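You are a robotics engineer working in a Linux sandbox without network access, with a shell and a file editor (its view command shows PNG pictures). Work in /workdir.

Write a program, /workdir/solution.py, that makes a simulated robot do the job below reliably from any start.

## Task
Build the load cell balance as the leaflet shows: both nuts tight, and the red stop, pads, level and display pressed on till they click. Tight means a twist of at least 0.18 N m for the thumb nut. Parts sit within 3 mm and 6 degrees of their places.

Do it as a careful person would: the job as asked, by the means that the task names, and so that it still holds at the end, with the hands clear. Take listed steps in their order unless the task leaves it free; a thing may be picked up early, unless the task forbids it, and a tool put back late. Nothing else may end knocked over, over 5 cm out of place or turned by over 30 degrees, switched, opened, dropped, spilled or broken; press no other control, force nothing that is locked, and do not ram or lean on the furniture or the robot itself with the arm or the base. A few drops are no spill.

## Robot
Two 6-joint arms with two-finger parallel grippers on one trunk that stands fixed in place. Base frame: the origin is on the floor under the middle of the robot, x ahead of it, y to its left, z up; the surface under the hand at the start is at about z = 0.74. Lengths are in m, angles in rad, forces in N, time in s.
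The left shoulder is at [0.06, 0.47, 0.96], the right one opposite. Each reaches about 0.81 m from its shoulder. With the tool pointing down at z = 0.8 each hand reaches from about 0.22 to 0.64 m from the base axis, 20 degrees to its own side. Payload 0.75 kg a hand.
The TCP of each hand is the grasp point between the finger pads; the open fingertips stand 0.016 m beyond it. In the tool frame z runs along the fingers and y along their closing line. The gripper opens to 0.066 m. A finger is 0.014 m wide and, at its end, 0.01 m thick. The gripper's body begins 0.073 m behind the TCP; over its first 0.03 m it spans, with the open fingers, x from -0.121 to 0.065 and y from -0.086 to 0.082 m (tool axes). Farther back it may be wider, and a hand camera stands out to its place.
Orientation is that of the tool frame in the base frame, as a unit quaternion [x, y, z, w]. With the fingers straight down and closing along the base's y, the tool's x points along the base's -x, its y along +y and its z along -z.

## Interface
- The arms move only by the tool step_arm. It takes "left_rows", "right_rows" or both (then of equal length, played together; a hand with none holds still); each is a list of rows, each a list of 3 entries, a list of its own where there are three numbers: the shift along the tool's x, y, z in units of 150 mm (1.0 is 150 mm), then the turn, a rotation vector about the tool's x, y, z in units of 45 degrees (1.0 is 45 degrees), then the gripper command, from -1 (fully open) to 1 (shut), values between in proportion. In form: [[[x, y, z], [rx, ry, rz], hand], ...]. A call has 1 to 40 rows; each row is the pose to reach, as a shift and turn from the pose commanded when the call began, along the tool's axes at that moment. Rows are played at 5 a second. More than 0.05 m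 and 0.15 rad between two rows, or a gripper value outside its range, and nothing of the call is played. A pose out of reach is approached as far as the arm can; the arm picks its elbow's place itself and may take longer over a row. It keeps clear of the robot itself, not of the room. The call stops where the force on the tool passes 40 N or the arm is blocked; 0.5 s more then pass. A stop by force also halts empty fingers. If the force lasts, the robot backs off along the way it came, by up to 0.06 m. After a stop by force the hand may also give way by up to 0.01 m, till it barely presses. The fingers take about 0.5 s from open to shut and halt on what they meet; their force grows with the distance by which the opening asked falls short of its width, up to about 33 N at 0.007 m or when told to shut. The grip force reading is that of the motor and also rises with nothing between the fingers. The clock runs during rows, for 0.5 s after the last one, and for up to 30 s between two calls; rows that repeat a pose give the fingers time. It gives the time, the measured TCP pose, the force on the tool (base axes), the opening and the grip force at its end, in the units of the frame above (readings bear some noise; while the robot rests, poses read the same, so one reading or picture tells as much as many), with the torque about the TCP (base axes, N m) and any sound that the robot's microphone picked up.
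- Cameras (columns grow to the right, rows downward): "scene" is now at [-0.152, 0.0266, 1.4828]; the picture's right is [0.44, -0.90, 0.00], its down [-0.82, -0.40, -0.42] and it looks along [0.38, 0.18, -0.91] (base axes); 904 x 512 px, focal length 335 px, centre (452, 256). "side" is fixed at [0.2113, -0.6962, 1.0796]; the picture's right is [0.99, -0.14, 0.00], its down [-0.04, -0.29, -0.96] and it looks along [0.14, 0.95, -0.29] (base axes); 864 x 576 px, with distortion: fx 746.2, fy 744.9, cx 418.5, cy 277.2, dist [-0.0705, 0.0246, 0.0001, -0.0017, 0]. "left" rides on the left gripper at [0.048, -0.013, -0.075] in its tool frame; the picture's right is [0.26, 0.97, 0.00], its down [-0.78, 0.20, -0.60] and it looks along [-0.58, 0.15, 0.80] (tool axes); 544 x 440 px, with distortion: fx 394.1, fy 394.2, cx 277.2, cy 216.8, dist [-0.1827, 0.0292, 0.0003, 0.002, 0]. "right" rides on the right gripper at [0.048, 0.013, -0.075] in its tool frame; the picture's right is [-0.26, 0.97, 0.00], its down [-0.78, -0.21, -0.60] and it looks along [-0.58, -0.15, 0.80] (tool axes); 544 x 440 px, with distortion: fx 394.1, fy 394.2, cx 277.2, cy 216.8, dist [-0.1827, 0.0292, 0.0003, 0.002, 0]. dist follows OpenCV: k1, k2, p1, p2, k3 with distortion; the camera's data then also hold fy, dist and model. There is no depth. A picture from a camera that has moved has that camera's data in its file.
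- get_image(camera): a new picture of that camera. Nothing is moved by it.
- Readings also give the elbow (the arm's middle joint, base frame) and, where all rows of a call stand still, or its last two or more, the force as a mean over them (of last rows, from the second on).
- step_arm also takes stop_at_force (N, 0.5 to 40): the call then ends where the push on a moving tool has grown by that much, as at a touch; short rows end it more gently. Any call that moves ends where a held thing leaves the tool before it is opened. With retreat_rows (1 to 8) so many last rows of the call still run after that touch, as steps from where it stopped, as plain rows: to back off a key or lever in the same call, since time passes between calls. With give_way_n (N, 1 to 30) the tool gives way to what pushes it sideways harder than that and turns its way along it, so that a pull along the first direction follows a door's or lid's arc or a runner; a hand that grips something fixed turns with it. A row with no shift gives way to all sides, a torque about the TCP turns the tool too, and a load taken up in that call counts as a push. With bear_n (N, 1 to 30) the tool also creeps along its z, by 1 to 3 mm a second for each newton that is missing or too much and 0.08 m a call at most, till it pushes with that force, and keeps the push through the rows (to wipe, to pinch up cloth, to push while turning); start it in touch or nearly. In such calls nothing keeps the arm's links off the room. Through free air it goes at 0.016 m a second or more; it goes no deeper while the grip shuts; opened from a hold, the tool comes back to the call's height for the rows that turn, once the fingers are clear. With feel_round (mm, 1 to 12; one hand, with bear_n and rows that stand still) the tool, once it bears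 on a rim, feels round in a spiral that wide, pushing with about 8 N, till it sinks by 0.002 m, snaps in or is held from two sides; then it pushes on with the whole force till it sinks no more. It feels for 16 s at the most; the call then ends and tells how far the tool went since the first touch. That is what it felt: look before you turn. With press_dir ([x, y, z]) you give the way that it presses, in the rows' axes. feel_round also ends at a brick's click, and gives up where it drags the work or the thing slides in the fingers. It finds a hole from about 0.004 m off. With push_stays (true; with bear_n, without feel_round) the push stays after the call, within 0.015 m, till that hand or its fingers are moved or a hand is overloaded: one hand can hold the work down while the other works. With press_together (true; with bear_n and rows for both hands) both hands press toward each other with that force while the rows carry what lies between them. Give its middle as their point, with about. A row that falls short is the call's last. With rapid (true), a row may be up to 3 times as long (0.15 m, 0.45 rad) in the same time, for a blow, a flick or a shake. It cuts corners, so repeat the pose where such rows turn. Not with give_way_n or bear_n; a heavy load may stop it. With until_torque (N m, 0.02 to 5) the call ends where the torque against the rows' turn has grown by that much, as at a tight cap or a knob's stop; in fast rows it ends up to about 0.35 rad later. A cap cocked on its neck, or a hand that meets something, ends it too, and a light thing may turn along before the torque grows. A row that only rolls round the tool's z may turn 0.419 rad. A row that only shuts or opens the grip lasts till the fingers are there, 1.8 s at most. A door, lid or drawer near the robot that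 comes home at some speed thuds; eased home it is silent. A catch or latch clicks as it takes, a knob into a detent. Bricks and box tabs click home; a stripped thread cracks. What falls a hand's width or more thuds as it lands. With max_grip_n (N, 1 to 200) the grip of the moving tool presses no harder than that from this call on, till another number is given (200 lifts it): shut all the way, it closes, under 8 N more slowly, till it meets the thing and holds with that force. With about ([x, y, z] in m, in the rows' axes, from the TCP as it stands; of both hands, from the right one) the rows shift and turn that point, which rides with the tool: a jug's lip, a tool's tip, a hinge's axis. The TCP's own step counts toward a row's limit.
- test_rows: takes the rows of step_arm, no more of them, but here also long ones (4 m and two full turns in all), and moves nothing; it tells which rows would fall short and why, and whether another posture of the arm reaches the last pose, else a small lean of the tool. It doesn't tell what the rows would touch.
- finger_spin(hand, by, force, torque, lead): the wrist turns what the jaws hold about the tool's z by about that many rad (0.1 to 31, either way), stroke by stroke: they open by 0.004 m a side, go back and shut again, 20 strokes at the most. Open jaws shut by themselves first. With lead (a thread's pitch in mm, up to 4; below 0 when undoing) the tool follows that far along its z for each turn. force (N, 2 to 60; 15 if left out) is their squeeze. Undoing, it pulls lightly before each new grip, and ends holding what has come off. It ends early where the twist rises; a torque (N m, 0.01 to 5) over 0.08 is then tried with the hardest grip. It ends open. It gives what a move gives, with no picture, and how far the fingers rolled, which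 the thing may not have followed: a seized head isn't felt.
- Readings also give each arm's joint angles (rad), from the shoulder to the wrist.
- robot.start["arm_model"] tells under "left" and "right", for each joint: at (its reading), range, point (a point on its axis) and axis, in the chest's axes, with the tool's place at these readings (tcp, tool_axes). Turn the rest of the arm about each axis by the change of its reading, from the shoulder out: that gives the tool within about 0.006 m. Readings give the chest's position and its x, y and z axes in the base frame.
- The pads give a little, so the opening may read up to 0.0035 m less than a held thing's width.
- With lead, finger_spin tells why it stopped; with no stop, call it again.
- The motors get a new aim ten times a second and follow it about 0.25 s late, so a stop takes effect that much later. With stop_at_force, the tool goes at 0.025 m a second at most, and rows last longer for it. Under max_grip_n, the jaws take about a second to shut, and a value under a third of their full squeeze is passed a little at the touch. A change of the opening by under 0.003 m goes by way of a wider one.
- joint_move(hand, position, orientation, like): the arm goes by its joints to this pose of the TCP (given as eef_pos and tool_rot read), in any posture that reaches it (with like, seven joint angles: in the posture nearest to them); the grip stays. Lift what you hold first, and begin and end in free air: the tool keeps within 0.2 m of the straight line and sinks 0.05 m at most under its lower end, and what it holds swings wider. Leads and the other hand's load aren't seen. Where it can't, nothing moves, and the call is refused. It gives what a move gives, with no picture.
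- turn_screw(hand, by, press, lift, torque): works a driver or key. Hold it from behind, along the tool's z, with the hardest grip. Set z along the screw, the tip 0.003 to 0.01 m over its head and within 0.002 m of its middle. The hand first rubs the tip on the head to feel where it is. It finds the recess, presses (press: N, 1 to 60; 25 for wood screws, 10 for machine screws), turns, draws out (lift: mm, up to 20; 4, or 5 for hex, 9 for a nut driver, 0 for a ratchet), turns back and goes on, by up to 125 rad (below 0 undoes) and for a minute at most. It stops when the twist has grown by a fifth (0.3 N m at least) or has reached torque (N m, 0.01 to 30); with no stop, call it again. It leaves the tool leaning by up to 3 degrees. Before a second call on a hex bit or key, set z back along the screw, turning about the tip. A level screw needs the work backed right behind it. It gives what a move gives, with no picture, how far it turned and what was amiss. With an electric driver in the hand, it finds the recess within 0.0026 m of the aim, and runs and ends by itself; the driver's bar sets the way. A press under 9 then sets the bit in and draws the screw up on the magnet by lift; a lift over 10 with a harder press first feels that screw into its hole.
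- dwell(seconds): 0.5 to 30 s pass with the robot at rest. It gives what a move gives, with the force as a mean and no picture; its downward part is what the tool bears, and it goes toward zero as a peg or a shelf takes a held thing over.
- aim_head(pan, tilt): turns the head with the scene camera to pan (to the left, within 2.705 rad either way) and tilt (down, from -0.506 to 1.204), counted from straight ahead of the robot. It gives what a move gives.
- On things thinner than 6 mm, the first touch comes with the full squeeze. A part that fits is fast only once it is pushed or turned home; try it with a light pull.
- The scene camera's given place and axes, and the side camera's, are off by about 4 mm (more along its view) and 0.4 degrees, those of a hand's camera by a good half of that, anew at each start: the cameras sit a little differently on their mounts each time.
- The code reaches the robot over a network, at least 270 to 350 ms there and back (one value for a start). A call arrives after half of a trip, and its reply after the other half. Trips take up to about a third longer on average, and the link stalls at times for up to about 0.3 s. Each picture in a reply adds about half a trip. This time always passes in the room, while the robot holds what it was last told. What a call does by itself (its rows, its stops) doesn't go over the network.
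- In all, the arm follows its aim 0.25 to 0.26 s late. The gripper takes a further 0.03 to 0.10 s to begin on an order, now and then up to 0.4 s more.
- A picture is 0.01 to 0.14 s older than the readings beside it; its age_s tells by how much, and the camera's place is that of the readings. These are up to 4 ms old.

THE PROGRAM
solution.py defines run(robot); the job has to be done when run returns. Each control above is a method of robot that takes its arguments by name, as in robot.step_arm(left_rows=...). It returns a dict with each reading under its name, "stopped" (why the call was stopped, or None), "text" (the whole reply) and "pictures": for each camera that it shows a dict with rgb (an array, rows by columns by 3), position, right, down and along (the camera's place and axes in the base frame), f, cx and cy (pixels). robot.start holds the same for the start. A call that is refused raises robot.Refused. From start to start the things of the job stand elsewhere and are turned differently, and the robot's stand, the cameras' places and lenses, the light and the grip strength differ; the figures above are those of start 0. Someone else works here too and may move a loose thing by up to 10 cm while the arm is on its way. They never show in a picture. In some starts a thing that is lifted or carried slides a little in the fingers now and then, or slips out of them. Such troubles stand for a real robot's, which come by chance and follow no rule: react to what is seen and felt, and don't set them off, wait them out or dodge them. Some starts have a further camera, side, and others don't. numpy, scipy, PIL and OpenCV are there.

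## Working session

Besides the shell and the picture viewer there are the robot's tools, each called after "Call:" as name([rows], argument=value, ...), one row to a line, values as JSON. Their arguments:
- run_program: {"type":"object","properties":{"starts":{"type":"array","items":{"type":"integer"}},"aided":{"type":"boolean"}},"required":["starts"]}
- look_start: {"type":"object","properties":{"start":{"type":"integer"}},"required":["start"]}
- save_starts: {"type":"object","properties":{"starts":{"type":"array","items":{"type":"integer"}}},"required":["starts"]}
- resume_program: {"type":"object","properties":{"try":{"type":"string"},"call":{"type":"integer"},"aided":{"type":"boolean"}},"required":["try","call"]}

Start 0 reads:
time: 0.0
left_eef_pos: [0.359, 0.3129, 0.9957]
left_tool_rot: [0.0, 1.0, 0.003, -0.003]
left_contact_force: [-0.3, -0.7, 0.4]
left_torque: [0.02, -0.01, 0.0]
left_finger_gap: 0.066
left_finger_force: 0.1
left_joint angles: [0.483, -0.042, 0.0, 1.836, 0.0, 1.356, 0.483]
left_elbow: [0.1011, 0.4501, 1.2647]
right_eef_pos: [0.3529, -0.0098, 0.952]
right_tool_rot: [-0.001, 1.0, -0.007, -0.005]
right_contact_force: [0.4, 0.4, -0.1]
right_torque: [-0.03, -0.01, 0.04]
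right_finger_gap: 0.066
right_finger_force: 0.0
right_joint angles: [1.004, 0.756, 0.0, 0.766, 0.002, 1.635, 1.0]
right_elbow: [0.1922, -0.2606, 1.1383]
chest position: [-0.0001, -0.0001, 0.9599]
chest axes: [[1.0, 0.0, 0.0], [0.0, 1.0, 0.0], [0.0, 0.0, 1.0]]
head pan, tilt: [0.452, 1.136]
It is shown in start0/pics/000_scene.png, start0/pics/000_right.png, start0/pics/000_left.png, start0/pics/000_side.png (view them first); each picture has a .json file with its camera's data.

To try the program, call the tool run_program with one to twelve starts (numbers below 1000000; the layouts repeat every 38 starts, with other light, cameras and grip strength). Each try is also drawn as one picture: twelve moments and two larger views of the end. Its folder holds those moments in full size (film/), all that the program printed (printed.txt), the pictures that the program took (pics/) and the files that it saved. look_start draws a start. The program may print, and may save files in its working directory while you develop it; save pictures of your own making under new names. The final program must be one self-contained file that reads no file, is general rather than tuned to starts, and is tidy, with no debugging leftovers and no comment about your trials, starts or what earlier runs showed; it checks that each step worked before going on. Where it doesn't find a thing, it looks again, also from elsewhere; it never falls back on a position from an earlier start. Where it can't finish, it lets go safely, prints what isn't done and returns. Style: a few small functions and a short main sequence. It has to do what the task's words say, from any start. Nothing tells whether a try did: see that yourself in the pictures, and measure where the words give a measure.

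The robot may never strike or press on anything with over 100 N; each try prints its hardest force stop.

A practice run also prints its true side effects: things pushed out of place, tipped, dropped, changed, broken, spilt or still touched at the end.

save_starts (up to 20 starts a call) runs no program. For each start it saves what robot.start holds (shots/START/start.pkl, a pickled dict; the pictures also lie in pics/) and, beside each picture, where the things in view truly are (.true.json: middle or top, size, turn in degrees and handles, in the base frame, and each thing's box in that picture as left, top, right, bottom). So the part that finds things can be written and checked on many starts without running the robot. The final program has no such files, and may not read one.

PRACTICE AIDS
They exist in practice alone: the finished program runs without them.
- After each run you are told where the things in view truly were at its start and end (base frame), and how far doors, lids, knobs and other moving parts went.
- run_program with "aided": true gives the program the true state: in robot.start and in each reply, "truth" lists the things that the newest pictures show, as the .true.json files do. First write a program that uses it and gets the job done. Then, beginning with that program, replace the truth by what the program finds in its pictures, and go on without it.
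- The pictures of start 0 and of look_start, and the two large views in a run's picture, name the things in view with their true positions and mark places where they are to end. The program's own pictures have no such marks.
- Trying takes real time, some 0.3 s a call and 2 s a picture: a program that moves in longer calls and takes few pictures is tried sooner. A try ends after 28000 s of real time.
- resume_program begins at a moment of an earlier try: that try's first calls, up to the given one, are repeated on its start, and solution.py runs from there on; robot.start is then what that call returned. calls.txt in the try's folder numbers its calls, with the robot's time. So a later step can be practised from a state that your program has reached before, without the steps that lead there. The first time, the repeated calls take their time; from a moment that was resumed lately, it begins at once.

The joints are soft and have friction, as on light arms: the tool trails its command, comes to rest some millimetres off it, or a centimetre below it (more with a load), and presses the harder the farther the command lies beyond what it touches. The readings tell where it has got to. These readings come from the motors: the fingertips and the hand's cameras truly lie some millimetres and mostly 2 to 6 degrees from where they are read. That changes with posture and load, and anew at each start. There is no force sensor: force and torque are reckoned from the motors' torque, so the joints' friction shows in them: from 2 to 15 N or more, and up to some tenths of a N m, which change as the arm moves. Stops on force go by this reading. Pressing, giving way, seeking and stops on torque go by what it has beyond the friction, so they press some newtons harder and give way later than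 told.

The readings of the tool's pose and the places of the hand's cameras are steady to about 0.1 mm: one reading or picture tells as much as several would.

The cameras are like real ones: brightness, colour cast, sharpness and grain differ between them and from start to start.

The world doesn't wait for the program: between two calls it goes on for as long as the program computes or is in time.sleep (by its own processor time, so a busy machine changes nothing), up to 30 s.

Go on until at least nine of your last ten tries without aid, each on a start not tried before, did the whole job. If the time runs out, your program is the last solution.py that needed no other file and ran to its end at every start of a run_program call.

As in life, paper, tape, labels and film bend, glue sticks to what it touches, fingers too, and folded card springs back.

```bash
cd /workdir; ls -laR . | head -50; for f in start0/pics/*.json; do echo $f; cat $f; echo; done
```

```text
.:
total 16
drwxr-xr-x  4 agent agent 4096 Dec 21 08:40 .
drwxr-xr-x 22 root  root  4096 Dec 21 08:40 ..
drwxr-xr-x  2 agent agent 4096 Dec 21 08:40 pics
drwxr-xr-x  3 agent agent 4096 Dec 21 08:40 start0

./pics:
total 8
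drwxr-xr-x 2 agent agent 4096 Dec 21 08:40 .
drwxr-xr-x 4 agent agent 4096 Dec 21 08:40 ..

./start0:
total 12
drwxr-xr-x 3 agent agent 4096 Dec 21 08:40 .
drwxr-xr-x 4 agent agent 4096 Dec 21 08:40 ..
drwxr-xr-x 2 agent agent 4096 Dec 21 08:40 pics

./start0/pics:
total 1776
drwxr-xr-x 2 agent agent   4096 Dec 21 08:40 .
drwxr-xr-x 3 agent agent   4096 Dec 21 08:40 ..
-rw-r--r-- 1 agent agent    273 Jan  1  1970 000_left.json
-rw-r--r-- 1 agent agent 299115 Jan  1  1970 000_left.png
-rw-r--r-- 1 agent agent    277 Jan  1  1970 000_right.json
-rw-r--r-- 1 agent agent 273701 Jan  1  1970 000_right.png
-rw-r--r-- 1 agent agent    198 Jan  1  1970 000_scene.json
-rw-r--r-- 1 agent agent 589332 Jan  1  1970 000_scene.png
-rw-r--r-- 1 agent agent    273 Jan  1  1970 000_side.json
-rw-r--r-- 1 agent agent 623318 Jan  1  1970 000_side.png
start0/pics/000_left.json
{"position": [0.3116, 0.3002, 1.0704], "right": [-0.2557, 0.9668, 0.0069], "down": [0.78, 0.2021, 0.5922], "along": [0.5711, 0.1568, -0.8057], "f": 394.1, "cx": 277.2, "cy": 216.8, "fy": 394.2, "dist": [-0.1827, 0.0292, 0.0003, 0.002, 0], "model": "radial", "age_s": 0.131}
start0/pics/000_right.json
{"position": [0.3055, 0.0035, 1.0279], "right": [0.2535, 0.9673, -0.0153], "down": [0.7818, -0.1955, 0.5921], "along": [0.5697, -0.1621, -0.8058], "f": 394.1, "cx": 277.2, "cy": 216.8, "fy": 394.2, "dist": [-0.1827, 0.0292, 0.0003, 0.002, 0], "model": "radial", "age_s": 0.123}
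start0/pics/000_scene.json
{"position": [-0.152, 0.0266, 1.4828], "right": [0.4367, -0.8996, 0.0], "down": [-0.8162, -0.3962, -0.4206], "along": [0.3784, 0.1837, -0.9072], "f": 335.3, "cx": 452.0, "cy": 256.0, "age_s": 0.107}
start0/pics/000_side.json
{"position": [0.2113, -0.6962, 1.0796], "right": [0.99, -0.1412, 0.0], "down": [-0.0414, -0.29, -0.9561], "along": [0.135, 0.9465, -0.2929], "f": 746.2, "cx": 418.5, "cy": 277.2, "fy": 744.9, "dist": [-0.0705, 0.0246, 0.0001, -0.0017, 0], "model": "radial", "age_s": 0.112}
```

View /workdir/start0/pics/000_scene.png

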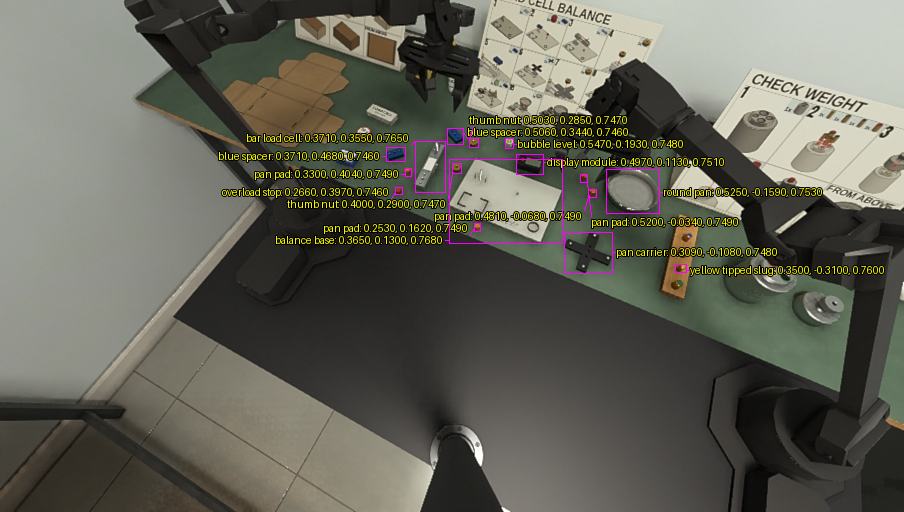

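View /workdir/start0/pics/000_right.png

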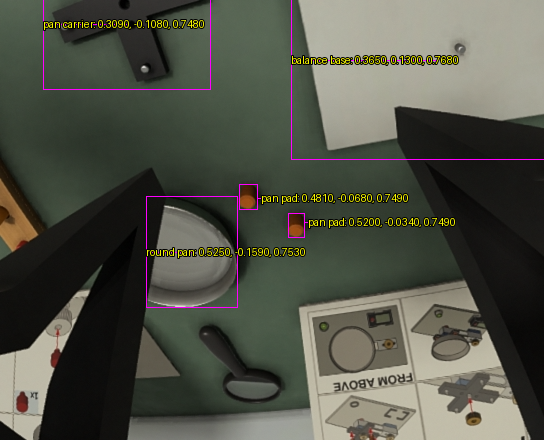

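View /workdir/start0/pics/000_left.png

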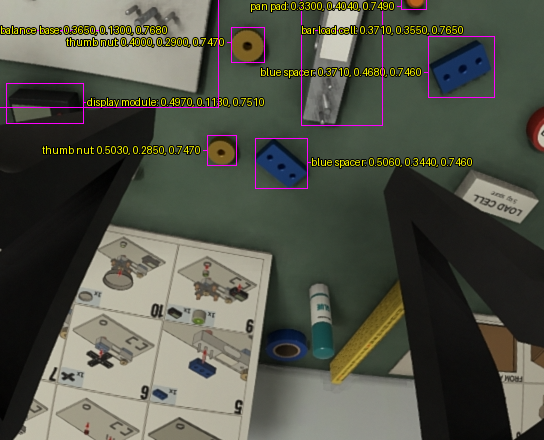

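View /workdir/start0/pics/000_side.png

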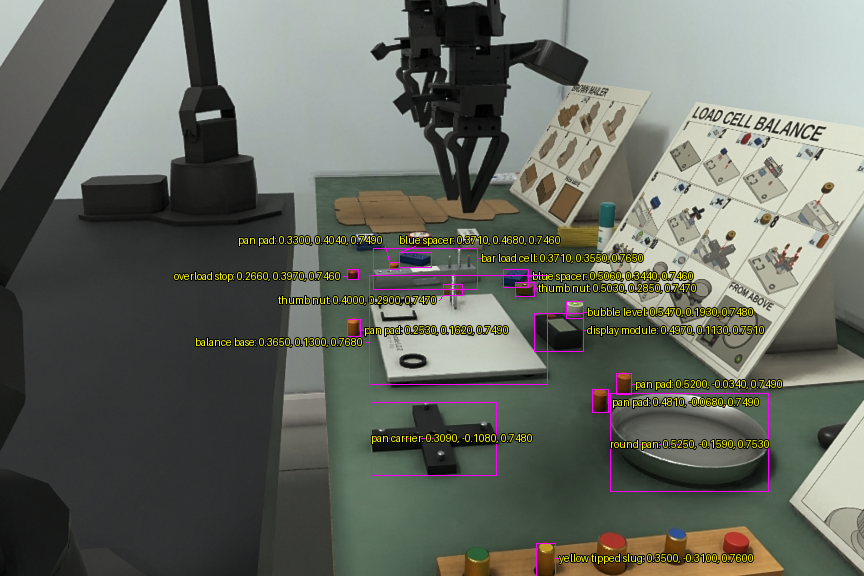

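Call:
save_starts(starts=[0,1,2,3,4,5,6,7,8,9,10,11,12,13,14,15,16,17,18,19])

```text
shots/0: start.pkl, pics/000_scene.true.json, pics/000_right.true.json, pics/000_left.true.json, pics/000_side.true.json
shots/1: start.pkl, pics/000_scene.true.json, pics/000_right.true.json, pics/000_left.true.json, pics/000_side.true.json
shots/2: start.pkl, pics/000_scene.true.json, pics/000_right.true.json, pics/000_left.true.json, pics/000_side.true.json
shots/3: start.pkl, pics/000_scene.true.json, pics/000_right.true.json, pics/000_left.true.json, pics/000_side.true.json
shots/4: start.pkl, pics/000_scene.true.json, pics/000_right.true.json, pics/000_left.true.json, pics/000_side.true.json
shots/5: start.pkl, pics/000_scene.true.json, pics/000_right.true.json, pics/000_left.true.json, pics/000_side.true.json
shots/6: start.pkl, pics/000_scene.true.json, pics/000_right.true.json, pics/000_left.true.json, pics/000_side.true.json
shots/7: start.pkl, pics/000_scene.true.json, pics/000_right.true.json, pics/000_left.true.json, pics/000_side.true.json
shots/8: start.pkl, pics/000_scene.true.json, pics/000_right.true.json, pics/000_left.true.json, pics/000_side.true.json
shots/9: start.pkl, pics/000_scene.true.json, pics/000_right.true.json, pics/000_left.true.json, pics/000_side.true.json
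shots/10: start.pkl, pics/000_scene.true.json, pics/000_right.true.json, pics/000_left.true.json, pics/000_side.true.json
shots/11: start.pkl, pics/000_scene.true.json, pics/000_right.true.json, pics/000_left.true.json, pics/000_side.true.json
shots/12: start.pkl, pics/000_scene.true.json, pics/000_right.true.json, pics/000_left.true.json, pics/000_side.true.json
shots/13: start.pkl, pics/000_scene.true.json, pics/000_right.true.json, pics/000_left.true.json, pics/000_side.true.json
shots/14: start.pkl, pics/000_scene.true.json, pics/000_right.true.json, pics/000_left.true.json, pics/000_side.true.json
shots/15: start.pkl, pics/000_scene.true.json, pics/000_right.true.json, pics/000_left.true.json, pics/000_side.true.json
shots/16: start.pkl, pics/000_scene.true.json, pics/000_right.true.json, pics/000_left.true.json, pics/000_side.true.json
shots/17: start.pkl, pics/000_scene.true.json, pics/000_right.true.json, pics/000_left.true.json, pics/000_side.true.json
shots/18: start.pkl, pics/000_scene.true.json, pics/000_right.true.json, pics/000_left.true.json, pics/000_side.true.json
shots/19: start.pkl, pics/000_scene.true.json, pics/000_right.true.json, pics/000_left.true.json, pics/000_side.true.json
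```

```bash
cd /workdir; nproc; free -g; python3 -c "import cv2, scipy, numpy, sys; print(cv2.__version__, scipy.__version__, numpy.__version__, sys.version)"; pip list 2>/dev/null | head -50
```

```text
2
               total        used        free      shared  buff/cache   available
Mem:               3           0           3           0           0           3
Swap:              0           0           0
4.12.0 1.16.1 2.3.5 3.13.15 (main, Aug  5 2026, 12:25:43) [GCC 15.3.0]
```

```bash
cd /workdir; ls -R shots/0; cat shots/0/pics/000_scene.true.json; echo; python3 -c "
import pickle
d=pickle.load(open('shots/0/start.pkl','rb'))
for k,v in d.items():
    if k=='pictures':
        for c,p in v.items(): print(c,{a:(b.shape if a=='rgb' else b) for a,b in p.items()})
    else: print(k,repr(v))
"
```

```text
shots/0:
pics
start.pkl

shots/0/pics:
000_left.json
000_left.png
000_left.true.json
000_right.json
000_right.png
000_right.true.json
000_scene.json
000_scene.png
000_scene.true.json
000_side.json
000_side.png
000_side.true.json
{"time_s": 0.0, "things": [{"name": "blue spacer", "centre": [0.371, 0.468, 0.746], "size": [0.046, 0.026, 0.012], "yaw": -43.0, "tilt": 0, "foot_top_z": [0.74, 0.752], "box": [386, 147, 405, 161]}, {"name": "bar load cell", "centre": [0.371, 0.355, 0.765], "size": [0.152, 0.028, 0.051], "yaw": 5.0, "tilt": 0, "foot_top_z": [0.74, 0.791], "box": [415, 141, 445, 192]}, {"name": "blue spacer", "centre": [0.506, 0.344, 0.746], "size": [0.046, 0.026, 0.012], "yaw": -120.0, "tilt": 0, "foot_top_z": [0.74, 0.752], "box": [447, 128, 463, 144]}, {"name": "pan carrier", "centre": [0.309, -0.108, 0.748], "size": [0.11, 0.11, 0.016], "yaw": 179.0, "tilt": 0, "foot_top_z": [0.74, 0.756], "box": [564, 232, 612, 273]}, {"name": "round pan", "centre": [0.525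, -0.159, 0.753], "size": [0.132, 0.129, 0.026], "yaw": -180.0, "tilt": 0, "foot_top_z": [0.74, 0.766], "box": [606, 169, 659, 213]}, {"name": "overload stop", "centre": [0.266, 0.397, 0.746], "size": [0.016, 0.016, 0.012], "yaw": -37.0, "tilt": 0, "foot_top_z": [0.74, 0.752], "box": [395, 187, 402, 194]}, {"name": "thumb nut", "centre": [0.4, 0.29, 0.747], "size": [0.026, 0.026, 0.014], "yaw": -66.0, "tilt": 0, "foot_top_z": [0.74, 0.754], "box": [452, 163, 461, 173]}, {"name": "thumb nut", "centre": [0.503, 0.285, 0.747], "size": [0.026, 0.026, 0.014], "yaw": 69.0, "tilt": 0, "foot_top_z": [0.74, 0.754], "box": [469, 138, 478, 147]}, {"name": "bubble level", "centre": [0.547, 0.193, 0.748], "size": [0.022, 0.022, 0.016], "yaw": -132.0, "tilt": 0, "foot_top_z": [0.74, 0.756], "box": [505, 138, 513, 148]}, {"name": "display module", "centre": [0.497, 0.113, 0.751], "size": [0.064, 0.036, 0.022], "yaw": 96.0, "tilt": 0, "foot_top_z": [0.74, 0.762], "box": [516, 154, 543, 174]}, {"name": "pan pad", "centre": [0.253, 0.162, 0.749], "size": [0.014, 0.014, 0.019], "yaw": -105.0, "tilt": 0, "foot_top_z": [0.74, 0.759], "box": [474, 223, 480, 231]}, {"name": "pan pad", "centre": [0.33, 0.404, 0.749], "size": [0.014, 0.014, 0.019], "yaw": 79.0, "tilt": 0, "foot_top_z": [0.74, 0.759], "box": [405, 168, 411, 176]}, {"name": "pan pad", "centre": [0.481, -0.068, 0.749], "size": [0.014, 0.014, 0.019], "yaw": -135.0, "tilt": 0, "foot_top_z": [0.74, 0.759], "box": [588, 189, 596, 197]}, {"name": "pan pad", "centre": [0.52, -0.034, 0.749], "size": [0.014, 0.014, 0.019], "yaw": 103.0, "tilt": 0, "foot_top_z": [0.74, 0.759], "box": [580, 174, 587, 182]}, {"name": "balance base", "centre": [0.365, 0.13, 0.768], "size": [0.25, 0.17, 0.056], "yaw": -90.0, "tilt": 0, "foot_top_z": [0.74, 0.796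], "box": [449, 159, 562, 243]}, {"name": "yellow tipped slug", "centre": [0.35, -0.31, 0.76], "size": [0.011, 0.011, 0.028], "yaw": 0.0, "tilt": 0, "foot_top_z": [0.746, 0.774], "box": [675, 264, 686, 272]}]}
stopped None
text 'time: 0.0\nleft_eef_pos: [0.359, 0.3129, 0.9957]\nleft_tool_rot: [0.0, 1.0, 0.003, -0.003]\nleft_contact_force: [-0.3, -0.7, 0.4]\nleft_torque: [0.02, -0.01, 0.0]\nleft_finger_gap: 0.066\nleft_finger_force: 0.1\nleft_joint angles: [0.483, -0.042, 0.0, 1.836, 0.0, 1.356, 0.483]\nleft_elbow: [0.1011, 0.4501, 1.2647]\nright_eef_pos: [0.3529, -0.0098, 0.952]\nright_tool_rot: [-0.001, 1.0, -0.007, -0.005]\nright_contact_force: [0.4, 0.4, -0.1]\nright_torque: [-0.03, -0.01, 0.04]\nright_finger_gap: 0.066\nright_finger_force: 0.0\nright_joint angles: [1.004, 0.756, 0.0, 0.766, 0.002, 1.635, 1.0]\nright_elbow: [0.1922, -0.2606, 1.1383]\nchest position: [-0.0001, -0.0001, 0.9599]\nchest axes: [[1.0, 0.0, 0.0], [0.0, 1.0, 0.0], [0.0, 0.0, 1.0]]\nhead pan, tilt: [0.452, 1.136]'
time 0.0
left_eef_pos [0.359, 0.3129, 0.9957]
left_tool_rot [0.0, 1.0, 0.003, -0.003]
left_contact_force [-0.3, -0.7, 0.4]
left_torque [0.02, -0.01, 0.0]
left_finger_gap 0.066
left_finger_force 0.1
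left_joint angles [0.483, -0.042, 0.0, 1.836, 0.0, 1.356, 0.483]
left_elbow [0.1011, 0.4501, 1.2647]
right_eef_pos [0.3529, -0.0098, 0.952]
right_tool_rot [-0.001, 1.0, -0.007, -0.005]
right_contact_force [0.4, 0.4, -0.1]
right_torque [-0.03, -0.01, 0.04]
right_finger_gap 0.066
right_finger_force 0.0
right_joint angles [1.004, 0.756, 0.0, 0.766, 0.002, 1.635, 1.0]
right_elbow [0.1922, -0.2606, 1.1383]
chest position [-0.0001, -0.0001, 0.9599]
chest axes [[1.0, 0.0, 0.0], [0.0, 1.0, 0.0], [0.0, 0.0, 1.0]]
head pan, tilt [0.452, 1.136]
scene {'position': array([-0.152 ,  0.0266,  1.4828]), 'right': array([ 0.4367, -0.8996,  0.    ]), 'down': array([-0.8162, -0.3962, -0.4206]), 'along': array([ 0.3784,  0.1837, -0.9072]), 'f': 335.3, 'cx': 452.0, 'cy': 256.0, 'age_s': 0.107, 'rgb': (512, 904, 3)}
right {'position': array([0.3055, 0.0035, 1.0279]), 'right': array([ 0.2535,  0.9673, -0.0153]), 'down': array([ 0.7818, -0.1955,  0.5921]), 'along': array([ 0.5697, -0.1621, -0.8058]), 'f': 394.1, 'cx': 277.2, 'cy': 216.8, 'fy': 394.2, 'dist': array([-0.1827,  0.0292,  0.0003,  0.002 ,  0.    ]), 'model': 'radial', 'age_s': 0.123, 'rgb': (440, 544, 3)}
left {'position': array([0.3116, 0.3002, 1.0704]), 'right': array([-0.2557,  0.9668,  0.0069]), 'down': array([0.78  , 0.2021, 0.5922]), 'along': array([ 0.5711,  0.1568, -0.8057]), 'f': 394.1, 'cx': 277.2, 'cy': 216.8, 'fy': 394.2, 'dist': array([-0.1827,  0.0292,  0.0003,  0.002 ,  0.    ]), 'model': 'radial', 'age_s': 0.131, 'rgb': (440, 544, 3)}
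side {'position': array([ 0.2113, -0.6962,  1.0796]), 'right': array([ 0.99  , -0.1412,  0.    ]), 'down': array([-0.0414, -0.29  , -0.9561]), 'along': array([ 0.135 ,  0.9465, -0.2929]), 'f': 746.2, 'cx': 418.5, 'cy': 277.2, 'fy': 744.9, 'dist': array([-0.0705,  0.0246,  0.0001, -0.0017,  0.    ]), 'model': 'radial', 'age_s': 0.112, 'rgb': (576, 864, 3)}
arm_model {'left': {'at': [0.48415, -0.04119, 0.0, 1.83644, -0.0007, 1.3563, 0.48258], 'range': [[-3.05433, 3.05433], [-1.81514, 1.22173], [0.0, 0.0], [0.03491, 3.10669], [-3.05433, 3.05433], [-1.8326, 2.19911], [-3.05433, 3.05433]], 'point': [[0.06, 0.47, -0.048], [0.06, 0.47, 0.0], [0.06, 0.47, 0.0], [0.1017, 0.4481, 0.3022], [0.2743, 0.3573, 0.2577], [0.3606, 0.3119, 0.2354], [0.3597, 0.3125, 0.1307]], 'axis': [[0.0, 0.0, -1.0], [0.4654, 0.8851, 0.0], [0.0, 0.0, 0.0], [0.4654, 0.8851, 0.0], [-0.8629, 0.4537, 0.2225], [0.4655, 0.885, 0.0006], [0.0084, -0.0051, 1.0]], 'slides': [False, False, False, False, False, False, False], 'tcp': [0.359, 0.313, 0.0357], 'tool_axes': [[-1.0, 0.0008, 0.0076], [0.0008, 1.0, 0.0051], [-0.0076, 0.0051, -1.0]]}, 'right': {'at': [1.00356, 0.75643, 0.0, 0.76637, 0.00157, 1.63572, 1.00095], 'range': [[-3.05433, 3.05433], [-1.81514, 1.22173], [0.0, 0.0], [0.03491, 3.10669], [-3.05433, 3.05433], [-1.8326, 2.19911], [-3.05433, 3.05433]], 'point': [[0.06, -0.47, -0.0481], [0.06, -0.47, 0.0], [0.06, -0.47, 0.0], [0.1939, -0.2598, 0.1773], [0.3013, -0.0913, 0.1869], [0.3549, -0.0071, 0.1917], [0.3538, -0.0085, 0.087]], 'axis': [[0.0, 0.0, 1.0], [-0.8434, 0.5373, 0.0], [0.0, 0.0, 0.0], [-0.8434, 0.5373, 0.0], [0.5367, 0.8424, 0.0479], [-0.8434, 0.5373, 0.0016], [-0.0104, -0.0134, -0.9999]], 'slides': [False, False, False, False, False, False, False], 'tcp': [0.3529, -0.0098, -0.008], 'tool_axes':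 [[-1.0, -0.0019, 0.0097], [-0.002, 0.9999, -0.0134], [-0.0096, -0.0134, -0.9999]]}}
```

Call:
save_starts(starts=[20,21,22,23,24,25,26,27,28,29,30,31,32,33,34,35,36,37])

```text
shots/20: start.pkl, pics/000_scene.true.json, pics/000_right.true.json, pics/000_left.true.json, pics/000_side.true.json
shots/21: start.pkl, pics/000_scene.true.json, pics/000_right.true.json, pics/000_left.true.json, pics/000_side.true.json
shots/22: start.pkl, pics/000_scene.true.json, pics/000_right.true.json, pics/000_left.true.json, pics/000_side.true.json
shots/23: start.pkl, pics/000_scene.true.json, pics/000_right.true.json, pics/000_left.true.json, pics/000_side.true.json
shots/24: start.pkl, pics/000_scene.true.json, pics/000_right.true.json, pics/000_left.true.json, pics/000_side.true.json
shots/25: start.pkl, pics/000_scene.true.json, pics/000_right.true.json, pics/000_left.true.json, pics/000_side.true.json
shots/26: start.pkl, pics/000_scene.true.json, pics/000_right.true.json, pics/000_left.true.json, pics/000_side.true.json
shots/27: start.pkl, pics/000_scene.true.json, pics/000_right.true.json, pics/000_left.true.json, pics/000_side.true.json
shots/28: start.pkl, pics/000_scene.true.json, pics/000_right.true.json, pics/000_left.true.json, pics/000_side.true.json
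shots/29: start.pkl, pics/000_scene.true.json, pics/000_right.true.json, pics/000_left.true.json, pics/000_side.true.json
shots/30: start.pkl, pics/000_scene.true.json, pics/000_right.true.json, pics/000_left.true.json, pics/000_side.true.json
shots/31: start.pkl, pics/000_scene.true.json, pics/000_right.true.json, pics/000_left.true.json, pics/000_side.true.json
shots/32: start.pkl, pics/000_scene.true.json, pics/000_right.true.json, pics/000_left.true.json, pics/000_side.true.json
shots/33: start.pkl, pics/000_scene.true.json, pics/000_right.true.json, pics/000_left.true.json, pics/000_side.true.json
shots/34: start.pkl, pics/000_scene.true.json, pics/000_right.true.json, pics/000_left.true.json, pics/000_side.true.json
shots/35: start.pkl, pics/000_scene.true.json, pics/000_right.true.json, pics/000_left.true.json, pics/000_side.true.json
shots/36: start.pkl, pics/000_scene.true.json, pics/000_right.true.json, pics/000_left.true.json, pics/000_side.true.json
shots/37: start.pkl, pics/000_scene.true.json, pics/000_right.true.json, pics/000_left.true.json, pics/000_side.true.json
```

```bash
cd /workdir; python3 -c "
import cv2, numpy as np
im=cv2.imread('shots/0/pics/000_side.png')
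c=im[80:400,580:864]
cv2.imwrite('/tmp/a.png',cv2.resize(c,None,fx=3.5,fy=3.5,interpolation=cv2.INTER_CUBIC))
ims=[cv2.imread(f'shots/{i}/pics/000_scene.png') for i in range(1,7)]
cv2.imwrite('/tmp/b.png',np.vstack([np.hstack(ims[i:i+2]) for i in (0,2,4)]))
"
```

```text
(no output)
```

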